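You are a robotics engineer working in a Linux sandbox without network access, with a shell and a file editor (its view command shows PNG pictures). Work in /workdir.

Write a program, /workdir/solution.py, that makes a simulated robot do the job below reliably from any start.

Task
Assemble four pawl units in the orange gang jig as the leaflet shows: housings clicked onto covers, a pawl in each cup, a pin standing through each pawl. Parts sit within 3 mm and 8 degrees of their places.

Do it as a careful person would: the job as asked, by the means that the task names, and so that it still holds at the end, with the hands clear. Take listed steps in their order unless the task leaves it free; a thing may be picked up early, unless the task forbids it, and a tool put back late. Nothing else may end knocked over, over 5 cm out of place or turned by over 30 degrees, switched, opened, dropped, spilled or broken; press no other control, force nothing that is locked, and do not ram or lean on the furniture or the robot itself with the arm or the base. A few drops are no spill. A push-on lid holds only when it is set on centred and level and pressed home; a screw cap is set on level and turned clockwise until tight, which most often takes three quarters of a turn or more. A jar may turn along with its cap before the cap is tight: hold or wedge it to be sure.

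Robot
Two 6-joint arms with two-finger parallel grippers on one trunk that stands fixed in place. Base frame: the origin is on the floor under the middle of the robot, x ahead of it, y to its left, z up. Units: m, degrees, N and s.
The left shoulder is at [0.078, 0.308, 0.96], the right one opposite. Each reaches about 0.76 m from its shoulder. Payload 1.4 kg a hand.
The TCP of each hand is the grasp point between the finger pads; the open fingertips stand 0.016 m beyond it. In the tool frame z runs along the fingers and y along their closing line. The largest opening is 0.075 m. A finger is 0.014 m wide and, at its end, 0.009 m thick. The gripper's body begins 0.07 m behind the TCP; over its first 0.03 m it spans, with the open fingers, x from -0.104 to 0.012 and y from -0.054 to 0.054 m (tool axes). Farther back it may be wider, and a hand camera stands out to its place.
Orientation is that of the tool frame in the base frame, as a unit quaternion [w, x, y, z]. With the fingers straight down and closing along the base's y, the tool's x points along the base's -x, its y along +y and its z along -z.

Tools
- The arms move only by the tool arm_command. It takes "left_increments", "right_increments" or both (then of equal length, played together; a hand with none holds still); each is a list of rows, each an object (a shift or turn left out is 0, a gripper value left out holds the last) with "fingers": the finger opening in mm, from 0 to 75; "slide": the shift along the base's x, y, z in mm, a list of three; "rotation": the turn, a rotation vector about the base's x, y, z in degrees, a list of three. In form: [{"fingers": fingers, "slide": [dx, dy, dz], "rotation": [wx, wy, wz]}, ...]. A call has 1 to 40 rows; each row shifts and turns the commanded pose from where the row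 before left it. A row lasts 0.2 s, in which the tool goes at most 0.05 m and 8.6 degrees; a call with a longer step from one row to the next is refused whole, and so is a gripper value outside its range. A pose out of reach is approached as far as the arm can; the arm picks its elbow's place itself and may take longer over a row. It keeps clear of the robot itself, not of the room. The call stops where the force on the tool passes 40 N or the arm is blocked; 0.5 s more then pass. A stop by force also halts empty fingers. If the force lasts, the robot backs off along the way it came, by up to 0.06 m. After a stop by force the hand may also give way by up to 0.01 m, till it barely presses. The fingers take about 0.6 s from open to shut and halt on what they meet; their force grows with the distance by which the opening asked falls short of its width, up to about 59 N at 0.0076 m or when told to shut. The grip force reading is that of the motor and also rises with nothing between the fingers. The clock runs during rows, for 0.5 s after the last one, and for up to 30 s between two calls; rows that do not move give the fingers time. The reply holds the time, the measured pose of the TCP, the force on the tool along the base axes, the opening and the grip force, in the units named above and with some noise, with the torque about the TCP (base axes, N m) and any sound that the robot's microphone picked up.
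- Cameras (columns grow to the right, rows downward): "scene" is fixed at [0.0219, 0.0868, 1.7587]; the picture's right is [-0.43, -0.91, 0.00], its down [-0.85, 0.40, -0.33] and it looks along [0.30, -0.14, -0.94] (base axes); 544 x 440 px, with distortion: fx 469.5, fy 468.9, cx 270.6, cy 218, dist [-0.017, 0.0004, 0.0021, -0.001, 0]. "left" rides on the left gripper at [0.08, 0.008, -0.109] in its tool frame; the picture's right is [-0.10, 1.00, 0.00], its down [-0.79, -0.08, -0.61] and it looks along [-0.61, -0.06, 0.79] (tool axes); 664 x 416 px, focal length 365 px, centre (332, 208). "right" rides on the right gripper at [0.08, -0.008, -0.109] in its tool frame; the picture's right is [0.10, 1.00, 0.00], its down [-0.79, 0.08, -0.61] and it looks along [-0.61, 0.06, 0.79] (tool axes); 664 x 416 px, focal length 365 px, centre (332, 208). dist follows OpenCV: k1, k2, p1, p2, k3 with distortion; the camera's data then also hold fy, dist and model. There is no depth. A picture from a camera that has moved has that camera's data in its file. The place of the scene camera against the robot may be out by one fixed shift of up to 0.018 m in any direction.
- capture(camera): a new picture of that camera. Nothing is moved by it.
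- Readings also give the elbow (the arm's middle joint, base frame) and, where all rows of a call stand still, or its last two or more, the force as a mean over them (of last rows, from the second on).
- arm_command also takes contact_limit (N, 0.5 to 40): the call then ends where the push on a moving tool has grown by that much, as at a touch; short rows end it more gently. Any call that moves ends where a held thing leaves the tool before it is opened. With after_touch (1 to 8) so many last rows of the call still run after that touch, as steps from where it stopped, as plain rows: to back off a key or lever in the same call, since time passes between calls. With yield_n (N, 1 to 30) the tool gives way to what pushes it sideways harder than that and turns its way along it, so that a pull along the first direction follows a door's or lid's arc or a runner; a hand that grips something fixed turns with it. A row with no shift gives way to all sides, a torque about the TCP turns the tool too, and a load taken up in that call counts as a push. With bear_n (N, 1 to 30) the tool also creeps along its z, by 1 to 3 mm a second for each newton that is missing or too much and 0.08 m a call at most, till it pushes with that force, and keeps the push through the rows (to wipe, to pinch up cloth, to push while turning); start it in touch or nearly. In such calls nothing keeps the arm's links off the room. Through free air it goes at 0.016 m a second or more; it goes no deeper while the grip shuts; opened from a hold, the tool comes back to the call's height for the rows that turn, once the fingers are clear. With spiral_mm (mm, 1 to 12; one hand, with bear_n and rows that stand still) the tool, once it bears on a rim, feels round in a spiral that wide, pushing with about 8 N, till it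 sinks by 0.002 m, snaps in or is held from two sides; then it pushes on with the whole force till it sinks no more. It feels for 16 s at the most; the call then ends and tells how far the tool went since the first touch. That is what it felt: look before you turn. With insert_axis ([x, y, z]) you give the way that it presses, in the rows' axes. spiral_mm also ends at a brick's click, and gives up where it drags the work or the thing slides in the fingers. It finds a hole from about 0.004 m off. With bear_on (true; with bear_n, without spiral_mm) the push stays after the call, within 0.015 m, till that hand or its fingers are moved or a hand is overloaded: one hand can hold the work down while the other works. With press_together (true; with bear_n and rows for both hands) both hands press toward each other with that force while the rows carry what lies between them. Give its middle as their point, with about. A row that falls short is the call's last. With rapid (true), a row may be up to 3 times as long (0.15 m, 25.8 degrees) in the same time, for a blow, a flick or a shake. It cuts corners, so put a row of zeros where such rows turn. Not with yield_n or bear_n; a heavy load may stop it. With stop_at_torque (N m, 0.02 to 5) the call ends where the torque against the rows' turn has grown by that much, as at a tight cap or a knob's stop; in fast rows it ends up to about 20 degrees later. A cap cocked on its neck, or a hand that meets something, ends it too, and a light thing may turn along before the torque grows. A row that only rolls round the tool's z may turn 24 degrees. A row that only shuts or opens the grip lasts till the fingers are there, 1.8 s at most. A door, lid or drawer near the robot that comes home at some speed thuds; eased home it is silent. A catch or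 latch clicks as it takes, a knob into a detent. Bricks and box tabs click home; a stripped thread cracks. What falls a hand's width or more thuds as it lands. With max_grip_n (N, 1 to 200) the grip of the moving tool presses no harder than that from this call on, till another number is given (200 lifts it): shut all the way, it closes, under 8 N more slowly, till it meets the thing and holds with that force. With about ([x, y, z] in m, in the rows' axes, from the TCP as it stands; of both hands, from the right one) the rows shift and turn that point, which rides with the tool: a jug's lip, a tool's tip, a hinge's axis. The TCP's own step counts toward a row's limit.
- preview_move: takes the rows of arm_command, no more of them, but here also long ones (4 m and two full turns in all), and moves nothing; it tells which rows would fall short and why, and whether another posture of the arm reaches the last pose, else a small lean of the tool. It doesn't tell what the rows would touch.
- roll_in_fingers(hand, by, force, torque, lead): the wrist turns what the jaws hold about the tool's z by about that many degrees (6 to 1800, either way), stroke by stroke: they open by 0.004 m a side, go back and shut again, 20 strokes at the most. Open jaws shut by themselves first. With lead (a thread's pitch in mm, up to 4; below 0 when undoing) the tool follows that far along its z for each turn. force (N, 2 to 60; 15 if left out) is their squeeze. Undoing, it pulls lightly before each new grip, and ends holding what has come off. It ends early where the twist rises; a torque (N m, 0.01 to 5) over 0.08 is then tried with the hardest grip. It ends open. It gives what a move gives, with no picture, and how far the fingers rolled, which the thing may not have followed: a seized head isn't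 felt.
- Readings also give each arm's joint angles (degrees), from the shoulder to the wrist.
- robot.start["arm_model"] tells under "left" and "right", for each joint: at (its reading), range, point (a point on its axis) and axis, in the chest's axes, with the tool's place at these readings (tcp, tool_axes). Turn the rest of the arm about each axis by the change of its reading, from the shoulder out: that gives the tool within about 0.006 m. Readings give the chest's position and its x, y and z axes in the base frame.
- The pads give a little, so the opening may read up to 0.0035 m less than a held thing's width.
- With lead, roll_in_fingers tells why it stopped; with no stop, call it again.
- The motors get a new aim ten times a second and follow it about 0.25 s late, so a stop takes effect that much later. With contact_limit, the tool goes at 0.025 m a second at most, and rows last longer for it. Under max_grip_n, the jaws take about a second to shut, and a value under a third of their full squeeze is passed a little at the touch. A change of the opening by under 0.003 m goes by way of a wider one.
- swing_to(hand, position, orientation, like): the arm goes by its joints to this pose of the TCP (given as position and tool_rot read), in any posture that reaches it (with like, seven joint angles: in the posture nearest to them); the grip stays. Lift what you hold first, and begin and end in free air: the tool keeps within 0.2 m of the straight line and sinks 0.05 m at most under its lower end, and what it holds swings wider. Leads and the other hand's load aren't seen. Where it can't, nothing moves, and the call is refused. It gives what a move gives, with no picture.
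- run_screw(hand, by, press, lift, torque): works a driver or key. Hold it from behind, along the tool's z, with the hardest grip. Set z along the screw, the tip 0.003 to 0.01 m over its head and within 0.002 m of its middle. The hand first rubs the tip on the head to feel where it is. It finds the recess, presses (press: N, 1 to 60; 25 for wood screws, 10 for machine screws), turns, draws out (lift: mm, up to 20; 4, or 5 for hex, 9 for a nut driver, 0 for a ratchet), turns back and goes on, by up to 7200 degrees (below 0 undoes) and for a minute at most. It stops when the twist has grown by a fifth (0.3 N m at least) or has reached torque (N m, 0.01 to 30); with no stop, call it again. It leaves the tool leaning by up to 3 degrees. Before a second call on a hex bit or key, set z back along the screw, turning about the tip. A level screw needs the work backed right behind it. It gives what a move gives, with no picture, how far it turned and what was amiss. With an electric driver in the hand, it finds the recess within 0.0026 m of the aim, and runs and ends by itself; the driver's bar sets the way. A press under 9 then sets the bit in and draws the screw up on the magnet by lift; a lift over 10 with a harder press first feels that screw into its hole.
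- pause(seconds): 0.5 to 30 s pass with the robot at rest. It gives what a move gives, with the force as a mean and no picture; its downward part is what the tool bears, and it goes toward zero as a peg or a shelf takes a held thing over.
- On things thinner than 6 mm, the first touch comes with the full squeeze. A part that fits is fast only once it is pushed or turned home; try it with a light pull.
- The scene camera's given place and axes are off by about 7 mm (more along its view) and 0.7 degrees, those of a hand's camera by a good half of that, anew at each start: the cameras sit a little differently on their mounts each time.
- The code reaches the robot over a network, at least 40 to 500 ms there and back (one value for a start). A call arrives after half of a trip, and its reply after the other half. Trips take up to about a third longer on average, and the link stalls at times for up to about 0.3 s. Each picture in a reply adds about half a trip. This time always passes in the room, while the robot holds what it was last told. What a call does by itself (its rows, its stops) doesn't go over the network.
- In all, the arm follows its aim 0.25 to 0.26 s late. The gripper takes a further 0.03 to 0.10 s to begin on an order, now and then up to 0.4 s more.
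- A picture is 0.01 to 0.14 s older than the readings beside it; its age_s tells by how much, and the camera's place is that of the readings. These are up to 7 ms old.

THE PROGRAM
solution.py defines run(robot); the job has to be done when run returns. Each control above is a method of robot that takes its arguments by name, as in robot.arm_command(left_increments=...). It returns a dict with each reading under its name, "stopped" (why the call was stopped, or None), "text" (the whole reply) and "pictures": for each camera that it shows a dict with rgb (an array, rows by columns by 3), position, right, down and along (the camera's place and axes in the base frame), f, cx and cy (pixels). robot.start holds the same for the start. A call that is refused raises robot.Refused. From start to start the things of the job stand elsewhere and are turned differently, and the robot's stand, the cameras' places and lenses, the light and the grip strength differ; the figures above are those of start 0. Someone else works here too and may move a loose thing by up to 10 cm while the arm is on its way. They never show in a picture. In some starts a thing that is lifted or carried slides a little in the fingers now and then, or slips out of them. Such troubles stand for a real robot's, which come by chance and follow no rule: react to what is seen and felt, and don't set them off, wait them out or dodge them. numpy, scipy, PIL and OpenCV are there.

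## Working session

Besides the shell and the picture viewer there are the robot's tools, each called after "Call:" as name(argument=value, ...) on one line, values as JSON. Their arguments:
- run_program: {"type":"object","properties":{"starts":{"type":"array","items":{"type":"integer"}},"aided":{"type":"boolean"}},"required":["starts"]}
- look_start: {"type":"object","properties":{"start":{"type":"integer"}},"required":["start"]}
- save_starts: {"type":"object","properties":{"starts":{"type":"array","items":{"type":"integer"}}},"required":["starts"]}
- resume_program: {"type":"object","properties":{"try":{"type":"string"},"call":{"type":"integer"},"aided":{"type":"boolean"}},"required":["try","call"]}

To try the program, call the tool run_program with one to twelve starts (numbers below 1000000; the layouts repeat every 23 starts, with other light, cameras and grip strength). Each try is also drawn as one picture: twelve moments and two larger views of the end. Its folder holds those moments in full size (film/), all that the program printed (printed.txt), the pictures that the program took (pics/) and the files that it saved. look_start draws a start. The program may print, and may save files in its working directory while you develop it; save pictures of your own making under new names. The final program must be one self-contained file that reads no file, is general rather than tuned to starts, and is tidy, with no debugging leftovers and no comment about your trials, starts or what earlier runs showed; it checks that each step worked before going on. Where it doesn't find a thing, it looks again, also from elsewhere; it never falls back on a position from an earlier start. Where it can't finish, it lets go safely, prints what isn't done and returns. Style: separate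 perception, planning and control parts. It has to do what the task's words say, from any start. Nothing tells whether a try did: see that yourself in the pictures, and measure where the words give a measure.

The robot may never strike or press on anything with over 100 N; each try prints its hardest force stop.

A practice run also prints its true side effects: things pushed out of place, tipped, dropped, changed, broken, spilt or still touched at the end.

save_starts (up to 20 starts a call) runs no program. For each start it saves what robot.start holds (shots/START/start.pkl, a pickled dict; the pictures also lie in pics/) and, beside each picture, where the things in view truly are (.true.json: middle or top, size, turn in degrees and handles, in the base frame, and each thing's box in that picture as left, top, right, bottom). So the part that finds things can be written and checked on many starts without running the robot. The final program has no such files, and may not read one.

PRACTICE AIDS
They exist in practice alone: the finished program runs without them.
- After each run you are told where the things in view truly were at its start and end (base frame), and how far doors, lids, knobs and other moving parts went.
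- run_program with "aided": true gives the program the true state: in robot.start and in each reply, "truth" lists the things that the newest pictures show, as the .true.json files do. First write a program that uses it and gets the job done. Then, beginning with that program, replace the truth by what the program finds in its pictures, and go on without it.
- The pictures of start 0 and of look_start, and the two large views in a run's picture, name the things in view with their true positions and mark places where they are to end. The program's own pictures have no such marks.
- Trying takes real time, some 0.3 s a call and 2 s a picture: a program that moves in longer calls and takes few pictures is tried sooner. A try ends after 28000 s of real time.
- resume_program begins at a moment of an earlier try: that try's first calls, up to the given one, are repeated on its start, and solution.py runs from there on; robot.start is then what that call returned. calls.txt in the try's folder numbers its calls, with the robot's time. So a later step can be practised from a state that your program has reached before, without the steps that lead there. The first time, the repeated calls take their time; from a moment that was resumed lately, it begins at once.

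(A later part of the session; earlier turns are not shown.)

```bash
cd /workdir && cat src/h_arm.py src/i_job.py
```

```text
# ============================================================================
# Control
# ============================================================================

class Trouble(Exception):
    """A step did not work out; the job goes on from what is seen next."""


class Lag:
    """How far each joint rests behind its command: a bias, a share of its load, and its friction."""

    def __init__(self):
        self.terms = np.tile([0, 0, 0.25 * DEG], (6, 1))
        self.cov = np.tile(np.diag([0.4, 0.1, 0.15]) ** 2 * DEG ** 2, (6, 1, 1))

    def predict(self, causes):
        return (self.terms * causes).sum(1)

    def doubt(self, degrees):
        self.cov[:, 0, 0] += (degrees * DEG) ** 2

    def learn(self, causes, lags):
        leverage = np.einsum("jab,jb->ja", self.cov, causes)
        gains = leverage / ((leverage * causes).sum(1, keepdims=True) + (0.1 * DEG) ** 2) * np.abs(causes[:, 2:])
        self.terms += gains * np.clip(lags - self.predict(causes), -DEG, DEG)[:, None]
        self.cov -= gains[:, :, None] * leverage[:, None]
        self.cov[:, 2, 2] += (0.02 * DEG) ** 2


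class Arm:
    """Moves one hand to true poses, making up for the soft joints."""

    def __init__(self, robot, scene, side):
        self.robot, self.scene, self.side, self.rig = robot, scene, side, scene.rigs[side]
        self.aim = self.sent = tool_pose(robot.start, side)
        self.lag, self.parked, self.snaps, self.gripped = Lag(), False, 0, 0.0

    def command(self, rows, **options):
        try:
            reply = self.robot.arm_command(**{self.side + "_increments": rows}, **options)
        except self.robot.Refused as refusal:
            self.aim = self.sent
            raise Trouble("a move was refused: %s" % refusal) from refusal
        self.sent = self.aim
        self.rig.follow(tool_pose(reply, self.side))
        self.rig.open_to(1000 * reply[self.side + "_width"])
        self.snaps += "snap" in reply["text"]
        if reply["stopped"]:
            self.aim = self.sent = tool_pose(reply, self.side)
            self.lag.doubt(0.5)
            raise Trouble("the arm was stopped: %s" % reply["stopped"])
        return reply

    def lost_hold(self):
        return self.rig.width < max(self.gripped - 2.5, 0.9)

    def look(self):
        return self.scene.observe(self.side, self.robot.capture(camera=self.side)["pictures"][self.side])

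    def eased(self):
        """The commanded pose that leaves each joint where it is, in the middle of its friction."""
        chain, joints = self.rig.chain, self.rig.joints
        return chain.forward(joints + self.lag.predict(np.c_[np.ones(6), chain.loads(joints), np.zeros(6)]))

    def fingers(self, width, **options):
        self.command(self.rows_to(self.eased()) + [{"fingers": float(width)}], **options)

    def path(self, end, straight, pace):
        """Postures from here to `end` that start and stop gently, at most `pace` millimetres apart."""
        chain, start = self.rig.chain, self.rig.joints
        first, last = chain.forward(start), chain.forward(end)
        for count in itertools.count(3):
            shares = np.sin(np.linspace(0, np.pi / 2, count + 1))[:, None] ** 2
            postures = start + shares * (end - start)
            if straight:
                turns = Rotation.from_rotvec(shares * rotvec(inv(first) @ last)).as_matrix()
                line = chain.inverse(pose(first[:3, 3] + shares * (last - first)[:3, 3], first[:3, :3] @ turns))
                postures += np.nan_to_num(line - line[0] - shares * (line[-1] - line[0]))
            tools = chain.forward(postures)
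            steps = inv(tools[:-1]) @ tools[1:]
            if np.linalg.norm(steps[:, :3, 3], axis=1).max() < pace \
                    and np.linalg.norm(rotvec(steps), axis=1).max() < min(7.2, pace / 3) * DEG:
                return postures[1:]

    def move(self, tool, straight=True, pace=15, touching=False):
        """Goes to a pose. A move that may end `touching` something tells nothing of the joints' lag."""
        chain, start, end = self.rig.chain, self.rig.joints, self.rig.posture(tool)
        if not chain.slack(end) > 0.5:
            raise Trouble("a pose is out of reach")
        directions = np.sign(end - start) * (np.abs(end - start) > 0.04 * DEG)
        rows, self.parked = [], False
        for posture in self.path(end, straight, pace):
            causes = np.c_[np.ones(6), chain.loads(posture), directions]
            commanded = posture + self.lag.predict(causes)
            rows += self.rows_to(chain.forward(commanded))
        for first in range(0, len(rows), 39):
            reply = self.command(rows[first:first + 39] + [{}])
        self.lag.doubt(0.02 + 0.004 * np.linalg.norm(end - start) / DEG)
        if not touching:
            self.lag.learn(causes, commanded - self.rig.joints)
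        return reply

    def rows_to(self, aim):
        """Rows that take the commanded pose to a new one, in the robot's own smallest steps."""
        slide, rotation = (aim - self.aim)[:3, 3], rotvec(aim @ inv(self.aim)) / DEG
        count = int(max(np.linalg.norm(slide) / 49, np.linalg.norm(rotation) / 8.5)) + 1
        slide, rotation = np.round(slide / count, 1), np.round(rotation / count, 2)
        self.aim = pose(self.aim[:3, 3] + count * slide, rot(count * rotation * DEG) @ self.aim[:3, :3])
        return [{"slide": slide.tolist(), "rotation": rotation.tolist()} for _ in range(count)]

    def shift(self, offset, rows=1):
        """Shifts the commanded pose as it stands, so that each joint keeps its lag."""
        self.command([row for _ in range(rows) for row in self.rows_to(pose(offset / rows) @ self.aim)])

    def creep(self, tool, point, across, along):
        """Nudges a point of the tool to within `across` and `along` the vertical of where a pose has it.

        It sinks only while it is nearly on line. Returns whether it got there; where something
        holds it up, it stays in light touch with that.
        """
        target, lowest, stalled = apply(tool, point), np.inf, 0.0
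        for _ in range(45):
            miss = target - apply(self.rig.tool(), point)
            off = np.linalg.norm(miss[:2])
            if off < across and abs(miss[2]) < along:
                return True
            if -miss[2] < lowest - 0.9 or miss[2] > -along:
                lowest, stalled = -miss[2], 0.0
            if stalled > 6.5:
                self.shift(3.5 * UP, 2)
                break
            step = np.r_[unit(miss[:2]) * np.clip(0.5 * off, 0.5, 1) * (off > 0.7 * across),
                         np.sign(miss[2]) * np.clip(0.5 * abs(miss[2]), 0.5, 1.4) * (abs(miss[2]) > along)]
            strain = (apply(self.aim, point) - apply(self.eased(), point))[:2]
            wound = np.linalg.norm(strain + step[:2]) > max(5, np.linalg.norm(strain))
            if step[2] < 0 and (wound or stalled > 2.5):
                step = -1.4 * UP
            elif step[2] < 0 and off > across + 0.5:
                step[2] = 0
            elif wound:
                break
            self.shift(step)
            stalled -= min(step[2], 0)
        return False

    def travel(self, tool, fingers=None):
        """Goes to a pose over and around whatever is in the way."""
        tools = plan_transit(self.scene, self.rig, tool)
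        if tools is None:
            raise Trouble("no clear way was found")
        for waypoint in tools:
            far = np.linalg.norm((waypoint - self.rig.tool())[:2, 3]) > 10 or apart(waypoint, self.rig.tool())[1] > 5
            self.move(waypoint, not far, 42 if far else 25)
        if fingers is not None and abs(fingers - self.rig.width) > 1:
            self.fingers(fingers)

    def park(self):
        if not self.parked:
            self.travel(parking_pose(self.scene, self.rig))
            self.parked = True


class Lookout:
    """Takes the cameras to where they are needed, and finds things."""

    # The hand's yaw and tilt for a series of pictures from different directions.
    ANGLES = ((0, -10), (50, 10), (-50, 10), (0, 25), (85, -5), (-85, -5), (25, 0))

    def __init__(self, robot):
        self.scene = Scene(robot.start)
        self.arms = {side: Arm(robot, self.scene, side) for side in SIDES}
        self.leads, self.rounds = collections.defaultdict(list), 0

    def use(self, side):
        """An arm, once the other one is out of its way."""
        for other in self.arms.values():
            if other.side != side:
                other.park()
        return self.arms[side]

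    def view(self, target, distance, **wishes):
        """A picture of a point, by whichever arm can take it best; None if neither can."""
        plans = {side: plan_view(self.scene, rig, target, distance, **wishes) for side, rig in self.scene.rigs.items()}
        side = min(plans, key=lambda side: plans[side][0] + 3 * self.arms[side].parked
                   - self.scene.rigs[side].outward * target[1] / 100)
        return self.view_from(side, plans[side][1])

    def view_from(self, side, tool):
        if tool is None:
            return None
        arm = self.use(side)
        if plan_transit(self.scene, arm.rig, tool) is None:
            return None
        arm.travel(tool, fingers=75)
        return arm.look()

    def close_views(self, target, distance, count, first=0):
        """Pictures of a point from several directions."""
        views = []
        for yaw, tilt in np.roll(self.ANGLES, -first, 0)[:count]:
            seen_along = [unit(target - view.pose[:3, 3]) for view in views]
            views += filter(None, [self.view(target, distance, yaw=yaw, tilt=tilt, avoid=seen_along)])
        return views

    def lacks(self, *kinds):
        return any(len(self.scene.all(kind)) < (len(STATIONS) if kind in PARTS else 1) for kind in kinds)

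    def sweep(self, places, distance, yaw=0, kinds=None):
        """Looks at places (x, y to the arm's own side) with each arm; given kinds, only while one is lacking."""
        for side, rig in self.scene.rigs.items():
            for x, y in places:
                if kinds is None or self.lacks(*kinds):
                    target = np.array([x, rig.outward * y, 0])
                    view = self.view_from(side, plan_view(self.scene, rig, target, distance, rig.outward * yaw)[1])
                    if view:
                        discover(self.scene, view)

    def survey(self):
        """Finds the fixtures, covers and housings, and notes where the small parts should be."""
        scene = self.scene
        for arm in self.arms.values():
            discover(scene, arm.look())
        self.sweep(((340, 380), (340, 60), (480, 120), (500, 380), (660, 330), (660, 60)), 340)
        if not scene.one("leaflet"):
            discover_leaflet(scene, scene.views)
        self.search_bench("jig", "strip", "rack", "cover", "housing")
        if self.lacks("jig", "strip", "rack"):
            raise Trouble("the jig, the pawls' strip or the pins' rack was not found")
        self.leads["pawl"] = [apply(scene.one("strip").pose, (-5, y, 10)) for y in (-40, 40)]
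        for y in SLOTS:
            scene.put_on(Body("pin", None), scene.one("rack"), flat_pose(0, y, RACK_FLOOR), spread(0.3, (1.5, 1.5, 0)))

    def search_bench(self, *kinds):
        for yaw in (-40, 40):
            self.sweep(grid((300, 450, 600, 740), (0, 220, 440)), 280, yaw + 15 * (self.rounds % 3), kinds)

    def search_around(self, kind, place):
        if kind == "pawl":
            discover_pawls(self.scene, self.close_views(place, 185, 3, self.rounds), place, 110)
        elif kind == "pin":
            discover_pins(self.scene, self.close_views(place, 185, 2, self.rounds))
        else:
            for yaw, tilt in np.roll(self.ANGLES, -self.rounds, 0)[:3]:
                view = self.lacks(kind) and self.view(place * (1, 1, 0), 300, yaw=yaw, tilt=tilt)
                if view:
                    discover(self.scene, view)

    def search(self, kind, widely):
        """Looks for the unknown parts of a kind where they were last seen or should be, or else all over."""
        leads, self.leads[kind] = self.leads[kind], []
        for place in leads:
            if self.lacks(kind):
                self.search_around(kind, place)
        if not (widely and self.lacks(kind)):
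            return
        self.rounds += 1
        if kind == "pawl":
            strip, jig = self.scene.one("strip"), self.scene.one("jig")
            places = [*grid(range(290, 720, 140), range(-420, 600, 140), [10]), jig.pose[:3, 3] + 26 * UP]
            places.sort(key=lambda place: np.linalg.norm(place - [strip.middle, *leads][-1]))
            for place in [*leads, *apply(strip.pose, grid([0], SLOTS, [10])), *places]:
                if self.lacks(kind):
                    self.search_around(kind, place)
        elif kind == "pin":
            for place in apply(self.scene.one("rack").pose, grid([0], SLOTS, [20])):
                if self.lacks(kind):
                    self.search_around(kind, place)
        else:
            self.search_bench(kind)

    def lose(self, part):
        """Forgets a part, and notes where to look for it."""
        self.leads[part.kind].append(part.middle if part.middle[2] < 70 else part.middle * (1, 1, 0) + 10 * UP)
        self.scene.forget(part)

    def check_doubts(self):
        """Has a good look at each loose part that the latest pictures did not show where it was."""
        for part in [part for part in self.scene.standing() if part.loose and part.misses > 1]:
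            views = self.close_views(part.middle, 185 if part.small else 260, 2)
            if views and not any(view.scores.get(part, (0, 0))[0] > part.least_share + 0.1 for view in views):
                self.lose(part)
            part.misses = 0
```

```bash
cd /workdir && cat src/j_hands.py src/k_job.py
```

```text
class Handler:
    """Picks parts up and sets them down, steering by the hand's camera."""

    HOVER = {"cover": 45, "housing": 45, "pawl": 32, "pin": 32}
    GRIP = {"cover": 25, "housing": 30, "pawl": 25, "pin": 45}
    # Where a part is aimed on each try, in millimetres along and across the pads.
    SEARCH = ((0, 0), (0, 0), (0.9, 0), (-0.9, 0), (0, 0.7), (0, -0.7), (1.7, 0), (-1.7, 0), (0, 0))

    def __init__(self, lookout):
        self.lookout, self.scene = lookout, lookout.scene

    def watch(self, arm, touched=(), force=0.3):
        """Takes a picture, allowing that the load and the bodies that it may have touched have moved."""
        if arm.rig.held:
            if arm.lost_hold():
                raise Trouble("the %s has left the fingers" % arm.rig.held.kind)
            self.scene.stir(arm.rig, force * np.array([0.3, 0.1, 0.3]), force * np.array([0.5, 1.5, 0.5]))
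        for body in touched:
            self.scene.belief.loosen(body, force ** 2 * spread(0.6, (1.2, 1.2, 4 if body.small else 2)))
        return arm.look()

    def steer(self, arm, wanted, point, across, along, touched=()):
        """Brings a point of the tool to where `wanted`, the tool's pose by the newest picture, has it."""
        for _ in range(4):
            miss = apply(arm.rig.tool(), point) - apply(wanted(), point)
            if np.linalg.norm(miss[:2]) < across and abs(miss[2]) < along:
                return
            free = arm.creep(wanted(), point, 0.8 * across, 0.8 * along)
            self.watch(arm, touched)
            if not free:
                return

    def confirm(self, arm, part):
        """Takes a picture, which must show a part where it is thought to be."""
        share, length = arm.look().scores.get(part, (0, 0))
        if share < part.least_share and length > 30:
            self.lookout.lose(part)
            raise Trouble("a %s is not where it was" % part.kind)

    def grip(self, part, move, suits=lambda rig: True):
        """Closes the hand on a part, and does so again while the grip is shallow or isn't one that `suits`."""
        arm = self.lookout.use(move.side)
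        rig, opening = arm.rig, approach_width(move.grasp.width)

        def grasp(lift=0):
            return raised(part.pose @ move.grasp.pose, lift)

        arm.travel(grasp(self.HOVER[part.kind]), opening)
        self.confirm(arm, part)
        for last_try in (False, False, True):
            arm.move(grasp(12 if part.small else 18), pace=7)
            self.confirm(arm, part)
            arm.move(grasp(3 if part.small else 1.5), pace=7)
            arm.look()
            self.steer(arm, grasp, FINGERTIP * UP, *((1.3, 1.0) if part.small else (1.8, 1.6)))
            arm.fingers(0, max_grip_n=self.GRIP[part.kind])
            rig.unsettle(0.3)
            if rig.width > 1 and abs(rig.width - move.grasp.width + 1) < (2.2 if part.small else 3.5):
                self.scene.grab(rig, part, move.grasp)
                arm.gripped = rig.width
                self.watch(arm)
                shortfall = -(inv(move.grasp.settled) @ tool_for(rig, np.eye(4)))[2, 3]
                if last_try or shortfall < (2 if part.small else 3.5) and suits(rig):
                    return arm
                self.scene.let_go(rig, 0.5, 2)
            self.scene.belief.loosen(part, spread(0.7, 2))
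            arm.fingers(opening)
        raise Trouble("the fingers did not get hold of a %s" % part.kind)

    def lift(self, arm, height):
        arm.move(arm.rig.within_limits(raised(arm.rig.tool(), height)), pace=8)

    def pick(self, part, move, suits):
        arm = self.grip(part, move, suits)
        self.lift(arm, self.HOVER[part.kind])
        self.watch(arm)
        return arm

    def line_up(self, arm, place, across, touched):
        """Brings the load to the pose that `place` gives by the newest picture."""
        rig = arm.rig
        if apart(tool_for(rig, place()), rig.tool())[0] > 30:
            arm.travel(tool_for(rig, raised(place(), 22)))
            self.watch(arm, touched)
        arm.move(tool_for(rig, raised(place(), 1)), pace=7)
        self.watch(arm, touched)
        self.steer(arm, lambda: tool_for(rig, place()), foot_of(rig), across, 2, touched)

    def sink(self, arm, place, across, touched):
        """Lowers the load to a pose, or till it touches, and looks."""
        rig = arm.rig
        if rig.held.small:
            arm.creep(tool_for(rig, place), foot_of(rig), across, 0.7)
        else:
            arm.move(tool_for(rig, raised(place, -1.5)), pace=4, touching=True)
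        rig.unsettle(0.5)
        self.watch(arm, touched, 1)

    def aims(self, arm, tries):
        """Small shifts of a pose, one for each try."""
        for offset in self.SEARCH[:tries]:
            yield pose(arm.rig.tool()[:3, :2] @ offset * (1, 1, 0) * (1 if arm.rig.held.small else 1.5))

    def lower(self, arm, place, entry, across, play, touched=(), tries=6):
        """Lines the load up at the height `entry` over its place, and brings it down to within `play` of that."""
        for shift in self.aims(arm, tries):
            self.line_up(arm, lambda: shift @ raised(place(), entry), across, touched)
            self.sink(arm, shift @ place(), across, touched)
            height = (load_pose(arm.rig) - place())[2, 3]
            if height < play and tilt_of(inv(place()) @ load_pose(arm.rig)) < 8:
                return True
            self.lift(arm, max(entry - height, 0) + 6)
            self.watch(arm, touched, 1)
        return False

    def thread(self, arm, place, pawl, housing):
        """Leads a pin through a pawl's bore, and with the pawl on into the hole in the cup's floor."""
        rig, mouth, touched = arm.rig, SEATS["pawl"] + PAWL_HEIGHT - SEATS["pin"], (pawl, housing)

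        def bore(height):
            return pose(0.75 * (apply(pawl.pose, PAWL_HEIGHT * UP) - place()[:3, 3]) * (1, 1, 0) + height * UP) @ place()

        def foot():
            return (inv(place()) @ load_pose(rig))[:3, 3]

        def entered():
            return foot()[2] < mouth - 3 and np.hypot(*foot()[:2]) < 5

        for shift in self.aims(arm, len(self.SEARCH)):
            if not entered():
                self.line_up(arm, lambda: shift @ bore(mouth + 4), 0.8, touched)
                self.sink(arm, shift @ bore(mouth - 5.5), 0.8, touched)
            if entered():
                self.steer(arm, lambda: tool_for(rig, shift @ raised(place(), mouth - 6)), foot_of(rig), 0.7, 2.2,
                           touched)
                self.sink(arm, shift @ raised(place(), -0.8), 0.7, touched)
                if foot()[2] < 2.5:
                    return True
            self.lift(arm, 4.5)
            self.watch(arm, touched, 1)
        return False

    def press(self, arm):
        """Bears down on the load, and harder as long as it hasn't snapped home."""
        rest, snaps = arm.aim, arm.snaps
        for needed, depth in ((True, 13), (True, 13), (False, 12), (False, 10)):
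            if needed or arm.snaps == snaps:
                arm.shift(-depth * UP, 6)
        arm.shift((rest - arm.aim)[:3, 3], 4)

    def release(self, arm, stroke=np.zeros(3)):
        """Opens the hand, and draws it up and away, after a stroke if one is given."""
        rig, part = arm.rig, arm.rig.held
        self.scene.let_go(rig, 1, 3)
        arm.fingers(release_width(rig.grasp.width) + 2 * (part.kind == "pin"))
        rig.unsettle(0.3)
        if stroke.any():
            arm.move(pose(stroke - 1.5 * UP) @ rig.tool(), pace=3, touching=True)
        self.lift(arm, self.HOVER[part.kind])

    def shove(self, pawl, stroke):
        arm, planned = self.lookout.use(stroke.side), pawl.middle

        def at(tool, lift=0):
            return pose(pawl.middle - planned + lift * UP) @ tool

        arm.travel(at(stroke.start, 30), 0)
        self.confirm(arm, pawl)
        arm.move(at(stroke.start, 3), pace=7)
        arm.look()
        self.steer(arm, lambda: at(stroke.start), stroke.edge, 2, 0.9)
        self.lookout.lose(pawl)
        arm.shift((stroke.end - stroke.start)[:3, 3], 8)
        self.lift(arm, 30)


class Job:
    """Builds the units in the leaflet's order: all covers, all housings, all pawls, all pins."""

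    # How high over its seat a part is lined up, how exactly, and how near to the seat it must then come down.
    ENTRIES = {"cover": (24, 1.4, 2.5), "housing": (17, 1.2, 4), "pawl": (9.5, 0.7, 1.8)}
    # How far a part may end from its seat: sideways and in height (mm), in tilt and in yaw (degrees).
    TOLERANCES = {"cover": (2.6, 1.8, 4, 6.5), "housing": (2.6, 1.5, 4, 6.5), "pawl": (2.7, 1.6, 7, 5),
                  "pin": (2.7, 2.6, 9, 360)}

    def __init__(self, robot):
        self.lookout = Lookout(robot)
        self.scene, self.handler = self.lookout.scene, Handler(self.lookout)
        self.units, self.shunned, self.troubles = [{} for _ in STATIONS], [], []

    def seat(self, kind, station):
        jig = self.scene.one("jig").pose
        if kind in ("cover", "housing"):
            return jig @ flat_pose(*STATIONS[station], SEATS[kind])
        housing = self.units[station]["housing"].pose
        return housing @ flat_pose(*CUP, SEATS[kind], yaw_of(inv(housing) @ jig) / 2)

    def faults(self, part, station):
        """Which of a part's tolerances it is out of at a station."""
        offset = inv(self.seat(part.kind, station)) @ part.pose
        errors = np.hypot(*offset[:2, 3]), offset[2, 3], tilt_of(offset), yaw_of(offset)
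        return np.abs(errors) > self.TOLERANCES[part.kind]

    def open_stations(self, kind):
        """The stations that are ready for a part of this kind."""
        return [station for station, unit in enumerate(self.units) if set(unit) == set(PARTS[:PARTS.index(kind)])]

    def crooked_stations(self):
        """The stations whose pawl sits well, but is turned wrongly."""
        return [station for station, unit in enumerate(self.units)
                if "pawl" in unit and self.faults(unit["pawl"], station)[3]]

    def loose(self, kind):
        return [part for part in self.scene.all(kind) if part.loose]

    def goals(self, part):
        """The ways to leave a part at a free station: (station, pose from the seat), pose and cost of each."""
        ways = [(np.eye(4), 0)]
        if part.kind == "pawl":
            ways = [(pose(drop * UP), (drop / 2.5) ** 2) for drop in (1, 1.8, 2.6, 3.4, 4.2)]
        elif part.kind == "pin":
            ways = [(flat_pose(0, 0, 0, yaw), 0) for yaw in range(0, 360, 15)]
        others = [other for other in self.loose(part.kind) if other is not part]
        rows = [((station, way), self.seat(part.kind, station) @ way, cost)
                for station in self.open_stations(part.kind) for way, cost in ways
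                if all(apart(other.pose, self.seat(part.kind, station))[0] > 30 for other in others)]
        return [np.array([row[k] for row in rows], object if k == 0 else float) for k in range(3)]

    def fetch(self, kind):
        """Takes up a loose part and returns the arm and the planned move, or else shoves a pawl."""
        jig = self.scene.one("jig")
        parts = sorted(self.loose(kind), key=lambda part: (part.middle[2] < 30, tilt_of(part.pose) > 12,
                                                           np.linalg.norm(part.middle - jig.middle)))
        for part in parts:
            _, places, costs = self.goals(part)
            move = len(places) and plan_move(self.scene, part, places, costs, self.shunned)
            if move:
                self.shunned.append((move.side, part.pose @ move.grasp.pose))
                return self.handler.pick(part, move, lambda rig: not move.direct or plan_release(
                    self.scene, rig, places, costs) is not None), move
        if kind == "pawl" and any(self.shove(part, swerves=range(0, 360, 30), depth=5.5) for part in parts):
            return None
        raise Trouble("no %s can be picked up" % kind)

    def shove(self, pawl, **how):
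        stroke = plan_shove(self.scene, pawl, self.shunned, **how)
        if stroke:
            self.shunned.append((stroke.side, stroke.start))
            self.handler.shove(pawl, stroke)
        return bool(stroke)

    def set_down(self, arm, wanted=None):
        """Leaves the load at a place on the way, or at any spare place."""
        part, place = arm.rig.held, plan_set_down(self.scene, arm.rig, wanted)
        if place is None:
            raise Trouble("there is no place to leave the %s" % part.kind)
        self.handler.lower(arm, lambda: place, *((13, 0.8, 3) if part.kind == "pin" else (6, 2.5, 4)), tries=3)
        self.handler.release(arm, stroke_after(place))
        if part.kind == "pawl":
            self.lookout.lose(part)
        else:
            arm.look()

    def insert(self, arm, station, way):
        """Brings the load into its seat; returns whether it got there."""
        kind, unit, snaps = arm.rig.held.kind, self.units[station], arm.snaps

        def place():
            return self.seat(kind, station) @ way

        if kind == "pin":
            return self.handler.thread(arm, place, unit["pawl"], unit["housing"])
        entry, across, play = self.ENTRIES[kind]
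        for _ in range(3):
            if not self.handler.lower(arm, place, entry - way[2, 3], across, play, list(unit.values())[-1:]):
                return False
            if kind == "housing":
                self.handler.press(arm)
            if kind != "housing" or arm.snaps > snaps:
                return True
            self.handler.lift(arm, entry)
            self.handler.watch(arm, unit.values(), 1)
        return False

    def deliver(self, arm, move):
        part = arm.rig.held
        labels, places, costs = self.goals(part)
        index = plan_release(self.scene, arm.rig, places, costs) if move.direct else None
        if index is None:
            return self.set_down(arm, None if move.direct else move.goal)
        station, way = labels[index]
        if not self.insert(arm, station, way):
            raise Trouble("a %s did not go into its place" % part.kind)
        self.handler.release(arm)
        self.accept(self.examine(part, station, arm), station)

    def examine(self, part, station, arm):
        """Finds a part anew at the station where an arm has just left it, in pictures from several sides."""
        kind, frame, unit = part.kind, part.pose, self.units[station]
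        self.scene.forget(part)
        unit.pop(kind, None)
        views = [self.handler.watch(arm, [body for body in unit.values() if not body.buried], 1)]
        seat = self.seat(kind, station)
        for group in dropped_poses(kind, frame, seat):
            if part.small:
                count = 1 if kind == "pawl" and len(views) == 1 else 2
                views += self.lookout.close_views(seat[:3, 3] + 12 * UP, 165, count, len(views))
            noise = spread(0.7, (2, 2, 6)) if part.small else spread(1.5, 3)
            found = self.scene.adopt(views, [(kind, guess, noise) for guess in group],
                                     *((0.68, 40) if kind == "pin" else (0.55, 60)))
            if found:
                return found
        self.lookout.leads[kind].append(seat[:3, 3])
        raise Trouble("the %s is not seen where it was left" % kind)

    def accept(self, part, station):
        """Counts a part as fitted if it sits well; a pawl may still have to be turned."""
        if self.faults(part, station)[:3 if part.small else 4].any():
            raise Trouble("a %s does not sit well" % part.kind)
        self.units[station][part.kind], part.loose = part, False
        if part.kind == "housing":
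            self.units[station]["cover"].buried = True

    def twist(self, station):
        """Turns a pawl right in its cup."""
        def righted(frame):
            return frame @ flat_pose(0, 0, 0, -yaw_of(inv(self.seat("pawl", station)) @ frame))

        pawl = self.units[station]["pawl"]
        start = raised(pawl.pose, 1)
        move = Router(self.scene, pawl, start, [righted(start)], 0, (), self.shunned).first_move()
        if not move:
            raise Trouble("a pawl cannot be turned in its cup")
        self.shunned.append((move.side, start @ move.grasp.pose))
        arm = self.handler.grip(pawl, move)
        try:
            arm.move(tool_for(arm.rig, righted(load_pose(arm.rig))), touching=True)
        finally:
            self.handler.release(arm)
        self.accept(self.examine(pawl, station, arm), station)

    def recover(self):
        """Frees both hands: a part that has slipped out is given up for lost, one that is still held is set down."""
        for arm in self.lookout.arms.values():
            rig, part = arm.rig, arm.rig.held
            if part:
                arm.command([{}] * 4)
            if part and arm.lost_hold():
                self.scene.let_go(rig, 1, 3)
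                self.lookout.lose(part)
            if not rig.held and rig.tool()[2, 3] < 100:
                arm.fingers(min(75, rig.width + 6))
            if rig.tool()[2, 3] < 100:
                self.handler.lift(arm, 40)
            if rig.held:
                self.handler.watch(arm, force=2)
                self.set_down(arm)

    def advance(self, kind):
        """Takes one step toward a part of this kind at each station; returns whether there was one to take."""
        crooked = self.crooked_stations()
        if any(rig.held for rig in self.scene.rigs.values()):
            self.recover()
        elif crooked:
            self.twist(crooked[0])
        elif self.open_stations(kind):
            self.lookout.check_doubts()
            for other in PARTS[:max(2, PARTS.index(kind) + 1)]:
                self.lookout.search(other, widely=other == kind and not self.loose(kind))
            fetched = self.fetch(kind)
            if fetched:
                self.deliver(*fetched)
        else:
            return False
        return True

    def repeat(self, step, tries):
        """Repeats a step for as long as it returns true or runs into trouble, but so many times at most."""
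        for _ in range(tries):
            try:
                if not step():
                    return
            except Trouble as trouble:
                if str(trouble) not in self.troubles[-2:]:
                    print("Trouble: %s." % trouble)
                self.troubles.append(str(trouble))
                if step != self.recover:
                    self.repeat(self.recover, 3)

    def report(self):
        for station, unit in enumerate(self.units):
            missing = [kind for kind in PARTS if kind not in unit]
            if missing:
                print("Not done: station %d lacks its %s." % (station + 1, ", ".join(missing)))
        for station in self.crooked_stations():
            print("Not done: the pawl at station %d is turned wrongly." % (station + 1))

    def run(self):
        self.repeat(self.lookout.survey, 3)
        if not self.lookout.lacks("jig", "strip", "rack"):
            for kind in PARTS:
                self.repeat(functools.partial(self.advance, kind), 24)
        self.repeat(self.recover, 3)
        for arm in self.lookout.arms.values():
            self.repeat(arm.park, 3)
        self.report()


def run(robot):
    Job(robot).run()
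```

```bash
cd /workdir && cat src/d_track.py
```

```text
# ============================================================================
# Perception
# ============================================================================

# Weights of red, green and blue; the least of their sums falls off toward the outside of each kind of edge.
CUES = {"white": [(0.1, 0.45, 0.45)], "orange": [(1, 0, 0)], "blue": [(0, 0, 1)], "dark": [(-0.2, -0.4, -0.4)],
        "grey": [(0.5, 0, -1), (-1, 0, 0.5)], "on orange": [(-1, 0, 0)], "any": [(0.33, 0.33, 0.33)],
        "neutral": [(1, 0, -1), (-1, 0, 1)], "pale": [(1, 0, 0), (0, 0, 1)],
        "finger": [(1, -0.7, -0.7), (-0.6, 0, 0.2)]}


class Values:
    """Estimated numbers."""

    def __init__(self, values):
        self.values = np.array(values, float)
        self.size = self.values.size

    def nudge(self, change):
        self.values = self.values + change.reshape(self.values.shape)


class Placed:
    """Something with an estimated pose."""

    size = 6

    def __init__(self, frame):
        self.pose = frame

    def nudge(self, change):
        self.pose = self.pose @ from_twist(change)


class Body(Placed):
    """A thing of known shape. While a hand carries it, its pose is given in that camera's axes.

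    A `loose` one may be moved by others, a `buried` one is out of sight, and `misses` counts the
    latest pictures in a row that should have shown it and did not.
    """

    buried, misses = False, 0

    def __init__(self, kind, frame, carrier=None):
        super().__init__(frame)
        self.kind, self.shape, self.carrier, self.loose = kind, shape_of(kind), carrier, kind in PARTS

    @property
    def small(self):
        return self.shape.radius < 20

    @property
    def least_share(self):
        """How much of its outline a picture must bear out to show it; a pin's shank is often too faint."""
        return 0.4 if self.loose and self.kind != "pin" else 0.24

    @property
    def middle(self):
        return apply(self.pose, self.shape.middle)


class Belief:
    """One joint Gaussian over the errors of all that is estimated."""

    def __init__(self):
        self.nodes, self.cov = [], np.zeros((0, 0))

    def span(self, *nodes):
        starts = dict(zip(self.nodes, np.cumsum([0] + [node.size for node in self.nodes])))
        return np.concatenate([starts[node] + np.arange(node.size) for node in nodes])

    def of(self, *nodes):
        span = self.span(*nodes)
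        return self.cov[np.ix_(span, span)]

    def tie(self, node, noise, parents=()):
        """Makes a node's error the sum of noise and of its parents' errors, each through a matrix."""
        if node not in self.nodes:
            self.nodes.append(node)
            self.cov = np.pad(self.cov, (0, node.size))
        rows, own = np.zeros((node.size, len(self.cov))), self.span(node)
        for parent, matrix in parents:
            rows[:, self.span(parent)] += matrix
        cross = rows @ self.cov
        self.cov[own], self.cov[:, own] = cross, cross.T
        self.cov[np.ix_(own, own)] = cross @ rows.T + noise

    def loosen(self, node, noise):
        self.tie(node, noise, [(node, np.eye(node.size))])

    def fade(self, node, kept, deviations):
        """Forgets all but a share of what is known of each of a node's values."""
        node.values = node.values * kept.reshape(node.values.shape)
        self.tie(node, np.diag(np.square(deviations) * (1 - kept ** 2)), [(node, np.diag(kept))])

    def drop(self, node):
        own = self.span(node)
        self.cov = np.delete(np.delete(self.cov, own, 0), own, 1)
        self.nodes.remove(node)

    def update(self, nodes, information, pull):
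        """Takes in a measurement of some nodes, given in information form."""
        span = self.span(*nodes)
        gain = self.cov[:, span] @ np.linalg.inv(np.eye(len(span)) + information @ self.of(*nodes))
        self.cov = self.cov - gain @ information @ self.cov[span]
        self.cov = (self.cov + self.cov.T) / 2
        nudge_all(self.nodes, gain @ pull)

    def measure(self, nodes, rows, residuals, deviations):
        weighted = np.transpose(rows) / np.square(deviations)
        self.update(nodes, weighted @ rows, weighted @ residuals)


def nudge_all(nodes, change):
    for node, part in zip(nodes, np.split(change, np.cumsum([node.size for node in nodes]))):
        node.nudge(part)


def camera_pose(picture):
    return pose(1000 * np.asarray(picture["position"], float),
                orthogonal(np.c_[picture["right"], picture["down"], picture["along"]]))


def tool_pose(reply, side):
    return pose(1000 * np.asarray(reply[side + "_position"], float),
                Rotation.from_quat(np.roll(reply[side + "_tool_rot"], -1)).as_matrix())


class Rig:
    """Where a hand and its camera truly are, given what the motors read.

    Each link is off its motor by an offset, a sag under load, a share of the gear's play and a
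    remainder that wanders as the arm moves. Every picture refines these, and also the `bloom`:
    by how many pixels this camera shows each kind of edge too far out and, last, by how many
    millimetres the fingers are wider open than they read.
    """

    PLAY = 0.145 * DEG
    WANDER = np.array([0.08, 0.1, 0.1, 0.15, 0.15, 0.15]) * DEG

    def __init__(self, belief, start, side):
        self.belief, self.side, self.chain = belief, side, Chain(start, side)
        self.outward = np.sign(self.chain.points[0, 1])
        self.mount = inv(tool_pose(start, side)) @ camera_pose(start["pictures"][side])
        self.hand = Body("hand", inv(self.mount), side)
        self.errors = Values([np.zeros(6), np.zeros(6), (1, 0, 0, 0, 0.7, 0.7), np.zeros(6)])
        self.table, self.bloom = Values([740.0]), Values(np.zeros(len(CUES) + 1))
        self.joints, self.play = self.chain.posture(tool_pose(start, side)), np.zeros(6)
        self.held, self.grasp, self.sureness = None, None, 0.0
        deviations = np.r_[np.full(6, 2 * DEG), np.full(6, 0.3 * DEG), np.full(6, 0.3), self.WANDER]
        belief.tie(self.errors, np.diag(deviations ** 2))
        belief.tie(self.table, np.diag([12.0 ** 2]))
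        belief.tie(self.bloom, 0.35 ** 2 * np.eye(self.bloom.size))
        lever = adjoint(self.mount)
        belief.tie(self.hand, lever @ spread(4.5, 0.4) @ lever.T)
        self.open_to(1000 * start[side + "_width"])

    def open_to(self, width):
        self.width, self.hand.shape = width, shape_of("hand").opened(width)

    def follow(self, read_tool):
        joints = self.chain.posture(read_tool)
        travel = np.abs(joints - self.joints) / DEG
        self.joints, self.play = joints, self.play_at(joints)
        self.unsettle(np.exp(-travel / 3 - np.linalg.norm(travel) / 40))

    def unsettle(self, kept):
        """Forgets all but a share of what is known of the wandering remainder."""
        self.belief.fade(self.errors, np.r_[np.ones(18), np.broadcast_to(kept, 6)], np.tile(self.WANDER, 4))

    def play_at(self, joints):
        return np.clip(self.play - (joints - self.joints), -self.PLAY, self.PLAY)

    def causes(self, joints):
        return np.array([np.ones(6), self.chain.loads(joints), self.play_at(joints), np.ones(6)])

    def links(self, joints):
        return joints + (self.errors.values * self.causes(joints)).sum(0)

    def tool(self, joints=None):
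        return raised(self.chain.forward(self.links(self.joints if joints is None else joints)),
                      -self.table.values[0])

    def camera(self):
        return self.tool() @ inv(self.hand.pose)

    def camera_parents(self):
        """How the camera's pose hangs on what is estimated."""
        links = self.links(self.joints)
        points, axes = self.chain.screws(links)
        to_camera = adjoint(self.hand.pose @ inv(self.chain.forward(links)))
        by_link = to_camera @ np.c_[np.cross(points, axes), axes].T
        return [(self.errors, np.hstack([by_link * cause for cause in self.causes(self.joints)])),
                (self.table, -to_camera[:, 2:3]), (self.hand, -adjoint(self.hand.pose))]

    def rough_postures(self, tools):
        """What the motors would read with the hand at many poses, to within a degree."""
        return self.chain.inverse(raised(tools, self.table.values[0])) + self.joints - self.links(self.joints)

    def rough_tools(self, postures):
        return raised(self.chain.forward(postures - self.joints + self.links(self.joints)), -self.table.values[0])

    def within_limits(self, tools):
        """Poses near the given ones that keep the joints off their limits; not a number beyond the arm's length."""
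        low, high = self.chain.limits
        return self.rough_tools(np.clip(self.rough_postures(tools), low + 2.5 * DEG, high - 2.5 * DEG))

    def posture(self, tool):
        """What the motors will read once the hand has gone from here to this pose."""
        links, joints = self.chain.posture(raised(tool, self.table.values[0])), self.joints
        for _ in range(12):
            joints = joints + links - self.links(joints)
        return joints


def sample(image, pixels):
    pixels = np.asarray(pixels, np.float32)
    return cv2.remap(image, pixels[..., 0], pixels[..., 1], cv2.INTER_LINEAR, borderMode=cv2.BORDER_REPLICATE)


def ramp(values, low, high):
    return np.clip((values - low) / (high - low), 0, 1)


def surroundings(image):
    """An image with its small dark spots filled in."""
    return cv2.morphologyEx(image, cv2.MORPH_CLOSE, np.ones((55, 55), np.uint8))


class View(Placed):
    """One picture of a hand's camera, with that camera's estimated pose."""

    def __init__(self, picture, rig):
        super().__init__(rig.camera())
        self.rig, self.rgb = rig, np.asarray(picture["rgb"], np.float32)
        self.focal = float(picture["f"])
        self.centre = np.array([picture["cx"], picture["cy"]], float) - 0.5
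        self.limit = np.array([self.rgb.shape[1] - 1, 0.76 * self.rgb.shape[0]])
        self.clear = np.ones(self.rgb.shape[:2], bool)
        self.images, self.scores = {}, {}

    def pixels(self, points):
        """Projects points that are given in the camera's axes."""
        return points[..., :2] / np.maximum(points[..., 2:], 1) * self.focal + self.centre

    def project(self, points):
        return self.pixels(apply(inv(self.pose), points))

    def inside(self, pixels, margin=0):
        """Whether pixels lie in the part of the picture that the palm leaves free."""
        return np.all((pixels >= margin) & (pixels <= self.limit - margin), axis=-1)

    def shows(self, pixels):
        column, row = np.moveaxis(np.clip(pixels, 0, self.limit).astype(int), -1, 0)
        return self.inside(pixels, 2) & self.clear[row, column]

    def to_camera(self, body):
        return body.pose if body.carrier else inv(self.pose) @ body.pose

    def mask_out(self, bodies):
        """Notes which pixels the hand and its load cover."""
        covered = np.zeros(self.rgb.shape[:2], np.uint8)
        for body in bodies:
            for corners in body.shape.lumps():
                outline = np.clip(self.pixels(apply(body.pose, corners)), -3000, 3000)
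                cv2.fillConvexPoly(covered, cv2.convexHull(np.round(outline).astype(np.int32)), 1)
        self.clear = cv2.dilate(covered, np.ones((9, 9), np.uint8)) == 0

    def cue(self, name, blur=0):
        """A grey picture in which the named material is brighter than what lies around it."""
        if (name, blur) not in self.images:
            self.images[name, blur] = cv2.GaussianBlur(self.cue(name), (0, 0), blur) if blur \
                else np.min([self.rgb @ weights for weights in np.float32(CUES[name])], axis=0)
        return self.images[name, blur]

    def material(self, name):
        """A picture that steps up by about one where the named material begins."""
        if (name, "material") not in self.images:
            colours = cv2.GaussianBlur(self.rgb, (0, 0), 0.7) + 4
            red, green, blue = np.moveaxis(colours, -1, 0)
            if name == "orange":
                image = ramp(red / green, 1.25, 1.5) * ramp(red, 35, 60)
            elif name == "white":
                image = np.log(np.maximum(colours.min(-1), 50))
            elif name == "blue":
                table = (green > 1.2 * red) & (blue > 0.95 * green) & (blue < 1.4 * green) & (green > 40)
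                cast = np.median((blue / green)[table]) if table.any() else 1.15
                image = ramp(blue / green / cast, 1.08, 1.22) * ramp(blue, 45, 70)
            else:
                tint = np.clip(np.maximum(blue - 0.75 * red, red - 1.2 * blue), 0, 120)
                teal = np.log(green / red)
                teal -= np.median(teal[~self.clear])
                table = surroundings(teal)
                image = np.maximum(ramp(tint / (surroundings(tint) + 1), 0.36, 0.22),
                                   ramp(table, 0.08, 0.14) * ramp(teal / np.maximum(table, 0.1), 0.45, 0.25))
                image *= ramp(red / blue, 1.9, 1.6) * ramp(blue, 150, 115)
            self.images[name, "material"] = image.astype(np.float32)
        return self.images[name, "material"]


def first_met(view, points, bodies, beyond=False):
    """The number of the first body on the sight line to each point (in the camera's axes), or past it; else -1."""
    rays, met = unit(points), np.full(len(points), -1)
    far = np.linalg.norm(points, axis=1) + 500 * beyond
    for number, body in enumerate(bodies):
        frame = view.to_camera(body)
        middle, back = apply(frame, body.shape.middle), inv(frame)
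        near = np.nonzero(middle @ middle - (rays @ middle) ** 2 < body.shape.radius ** 2)[0]
        if len(near):
            distances = body.shape.meets(back[:3, 3], rays[near] @ back[:3, :3].T, far[near])
            met[near[distances < far[near]]], far[near] = number, distances
    return met


class Edges:
    """The edge samples of one body that a view shows, about one to three pixels."""

    def __init__(self, view, body, others):
        self.view, self.body = view, body
        shape, frame = body.shape, view.to_camera(body)
        back = frame[:3, :3].T
        points, first, second = apply(frame, shape.points), shape.first @ back, shape.second @ back
        facing_first, facing_second = (first * points).sum(1) < 0, (second * points).sum(1) < 0
        across = np.cross(unit(points), shape.tangents @ back)
        extent = np.linalg.norm(across, axis=1) * shape.length * view.focal / np.maximum(points[:, 2], 1)
        usable = np.where(shape.rim, facing_second, facing_first != facing_second)
        usable &= (points[:, 2] > 15) & view.inside(view.pixels(points), 4)
        index = np.nonzero(usable)[0]
        index = index[np.diff(np.r_[0, np.cumsum(extent[index])] // (1.5 if body.small else 3)) > 0]
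        points, rim, across = points[index], shape.rim[index, None], unit(across[index])
        flank = np.where(rim, shape.first[index] * (1, 1, 0) @ back, first[index] + second[index])
        across *= np.sign((across * flank).sum(1))[:, None]
        lift = 1.3 * shape.voxel
        outer = points + lift * np.where(rim, unit(flank) / 2 + second[index], across)
        keep = first_met(view, outer - lift / 2 * unit(points), [body]) < 0
        keep[keep] = first_met(view, outer[keep] - 1.5 * unit(points[keep]), others) < 0
        if shape.shade:
            beside, outline = points + np.maximum(1.5 * lift, 0.004 * points[:, 2:]) * across, keep & ~rim[:, 0]
            unlike = np.array([other.shape.shade != shape.shade for other in (body, *others)] + [True])
            keep[outline] = unlike[first_met(view, beside[outline], (body, *others), beyond=True)]
        if keep.any() and not body.carrier:
            keep[keep] = view.shows(view.pixels(points[keep]))
        self.index, self.across = index[keep], across[keep] @ back.T
        self.extent = np.maximum(extent[self.index], 1.5 if body.small else 3)
        self.cues = shape.cues[self.index]
        self.project()

    def project(self):
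        """Projects the samples anew; `rows` gives their shift in pixels per twist of the body and bloom."""
        view, shape, frame = self.view, self.body.shape, self.view.to_camera(self.body)
        rotation = frame[:3, :3]
        local = shape.points[self.index]
        points = apply(frame, local)
        self.pixels, self.depth = view.pixels(points), points[:, 2]
        along = view.pixels(points + 0.1 * shape.tangents[self.index] @ rotation.T) - self.pixels
        outward = view.pixels(points + 0.1 * self.across @ rotation.T) - self.pixels
        normals = unit(along[:, ::-1] * (1, -1))
        self.normals = normals * np.where((normals * outward).sum(1) < 0, -1, 1)[:, None]
        scaled = self.normals * view.focal / points[:, 2:]
        by_point = np.c_[scaled, -(scaled * points[:, :2]).sum(1) / self.depth] @ rotation
        self.rows = np.c_[by_point, np.cross(local, by_point), self.cues[:, None] == np.array(list(CUES)),
                          (self.cues == "finger") * np.sign(local[:, 1]) * by_point[:, 1] / 2]
        self.pixels += (self.rows[:, 6:] @ view.rig.bloom.values)[:, None] * self.normals

    def greys(self, pixels, blur=0):
        """Each sample's cue at a row of pixels."""
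        greys = np.zeros(pixels.shape[:2], np.float32)
        for cue in set(self.cues):
            greys[self.cues == cue] = sample(self.view.cue(cue, blur), pixels[self.cues == cue])
        return greys

    def slide(self, deviation):
        """Offsets along the normals after the one shift of the whole outline that suits the picture best."""
        steps = np.linspace(-3, 3, 2 * int(min(2 * deviation, 16)) + 1) * deviation
        shifts = grid(steps, steps)
        gain = np.median(self.depth) / self.depth
        blur = 1 if deviation < 10 else 2
        pixels = self.pixels[:, None] + gain[:, None, None] * shifts
        inner, outer = (self.greys(pixels + k * blur * self.normals[:, None], blur) for k in (-1.5, 1.5))
        step = np.clip(8 * (inner - outer) / (np.abs(inner) + np.abs(outer) + 50), -1, 1)
        step[self.cues == "any"] = np.abs(step[self.cues == "any"]) / 2
        merit = self.extent @ step / self.extent.sum() - 0.012 * (shifts ** 2).sum(1) / deviation ** 2
        return gain * (self.normals @ shifts[merit.argmax()]), np.full(len(gain), ramp(merit.max(), 0.1, 0.5))

    def search(self, reach):
        """Offset in pixels along the normal, and strength, of the likeliest edge at each sample."""
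        reach = np.broadcast_to(reach, len(self.index))[:, None]
        half = int(2 * reach.max()) + 6
        offsets = np.arange(-half, half + 1) * 0.5
        line = self.pixels[:, None] + offsets[:, None] * self.normals[:, None]
        sideways = (self.normals[:, ::-1] * (1, -1) * np.minimum(self.extent / 3, 1.5)[:, None])[:, None]
        profile = sum(self.greys(line + k * sideways) for k in (-1, 0, 1)) / 3
        slope = -2 * ndimage.gaussian_filter1d(profile, 1.2, axis=1, order=1)
        slope[self.cues == "any"] = np.abs(slope[self.cues == "any"])
        contrast = slope / (np.abs(ndimage.gaussian_filter1d(profile, 3, axis=1)) + 25)
        peak = (slope >= np.roll(slope, 1, 1)) & (slope > np.roll(slope, -1, 1)) & (np.abs(offsets) <= reach)
        merit = (peak & self.view.inside(line, 1)) * np.sqrt(np.clip(contrast, 0, 0.4)) \
            * np.exp(-(offsets / reach) ** 2)
        rows, best = np.arange(len(line)), np.clip(merit.argmax(1), 1, 2 * half - 1)
        before, at, after = (slope[rows, best + k] for k in (-1, 0, 1))
        fine = np.clip((before - after) / np.minimum(before - 2 * at + after, -1e-6) / 2, -1, 1)
        return offsets[best] + fine / 2, ramp(contrast[rows, best], 0.025, 0.095) * (merit[rows, best] > 0)

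    def agreement(self):
        """The length of edge, in pixels, that the picture bears out, and the length that it should."""
        offsets, strength = self.search(2.0)
        return np.array([np.minimum(1, 2 * strength) * np.exp(-(offsets / 1.2) ** 2) @ self.extent,
                         self.extent.sum()])


class Fit:
    """Trial poses for views and bodies, under which the bodies' edges lie on the pictures'.

    `shares` tells for each body how much of its visible edge was found, `lengths` how long that edge is.
    """

    REACHES = (9, 7, 5, 3.5, 2.5, 2, 2)

    def __init__(self, scene, views, bodies, first_guess=()):
        self.belief = scene.belief
        self.nodes = [*views, *bodies, *dict.fromkeys(view.rig.bloom for view in views)]
        self.prior = self.belief.of(*self.nodes)
        self.state = np.r_[first_guess, np.zeros(len(self.prior) - len(first_guess))]
        self.information, self.pull = np.zeros_like(self.prior), np.zeros(len(self.prior))
        saved, edges = [dict(vars(node)) for node in self.nodes], []
        nudge_all(self.nodes, self.state)
        for step, reach in enumerate(self.REACHES):
            if step in (0, 3):
                edges = [Edges(view, body, scene.others(view, body)) for view in views for body in bodies]
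                edges = [edge for edge in edges if len(edge.index) >= 6]
            self._solve([self._measure(edge, reach, slide=step == 0) for edge in edges], reach)
            self._restore(saved)
            nudge_all(self.nodes, self.state)
            for edge in edges:
                edge.project()
        totals = {body: sum((e.agreement() for e in edges if e.body is body), np.zeros(2)) for body in bodies}
        self.lengths = {body: length for body, (_, length) in totals.items()}
        self.shares = {body: found / max(length, 1) for body, (found, length) in totals.items()}
        self.poses = {body: body.pose for body in bodies}
        self._restore(saved)

    def _restore(self, saved):
        for node, fields in zip(self.nodes, saved):
            vars(node).update(fields)

    def _measure(self, edges, reach, slide):
        starts = dict(zip(self.nodes, np.cumsum([0] + [node.size for node in self.nodes])))
        bloom = edges.view.rig.bloom
        link = np.zeros((6 + bloom.size, len(self.state)))
        link[:6, starts[edges.body] + np.arange(6)] = np.eye(6)
        link[6:, starts[bloom] + np.arange(bloom.size)] = np.eye(bloom.size)
        if not edges.body.carrier:
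            link[:6, starts[edges.view] + np.arange(6)] = -adjoint(inv(edges.view.to_camera(edges.body)))
        deviations = np.sqrt(np.abs((edges.rows @ (link @ self.prior @ link.T) * edges.rows).sum(1)))
        typical = np.percentile(deviations, 70)
        offsets, strength = edges.slide(min(typical, 20)) if slide and typical > 2 \
            else edges.search(np.clip(3 * deviations, 2.5, max(reach, 2.5)))
        weights = strength * edges.extent / 3 / max(1.0, edges.extent.sum() / 600) ** 0.5
        pixel = np.median(edges.depth) / edges.view.focal
        slop = np.diag(np.r_[[pixel] * 3, [pixel / edges.body.shape.radius] * 3, np.ones(bloom.size)] ** 2) / 16
        return link, edges.rows, offsets + edges.rows @ link @ self.state, weights, slop, slide and typical > 2

    def _solve(self, measurements, reach):
        """Robust least squares; `slop` keeps any one outline from counting as exact."""
        for scale in reach * np.array([0.6, 0.4, 0.3, 0.25]):
            self.information, self.pull = np.zeros_like(self.prior), np.zeros(len(self.prior))
            for link, rows, offsets, weights, slop, slid in measurements:
                misfit = (offsets - rows @ link @ self.state) / scale * (not slid)
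                weighted = rows.T * (weights / (1 + misfit ** 2) ** 2 / max(0.5, reach / 4) ** 2)
                soft = link.T @ np.linalg.inv(np.eye(len(link)) + weighted @ rows @ slop * (100 if slid else 1))
                self.information += soft @ weighted @ rows @ link
                self.pull += soft @ weighted @ offsets
            self.state = self.prior @ np.linalg.solve(np.eye(len(self.state)) + self.information @ self.prior,
                                                      self.pull)

    def commit(self):
        self.belief.update(self.nodes, self.information, self.pull)
```

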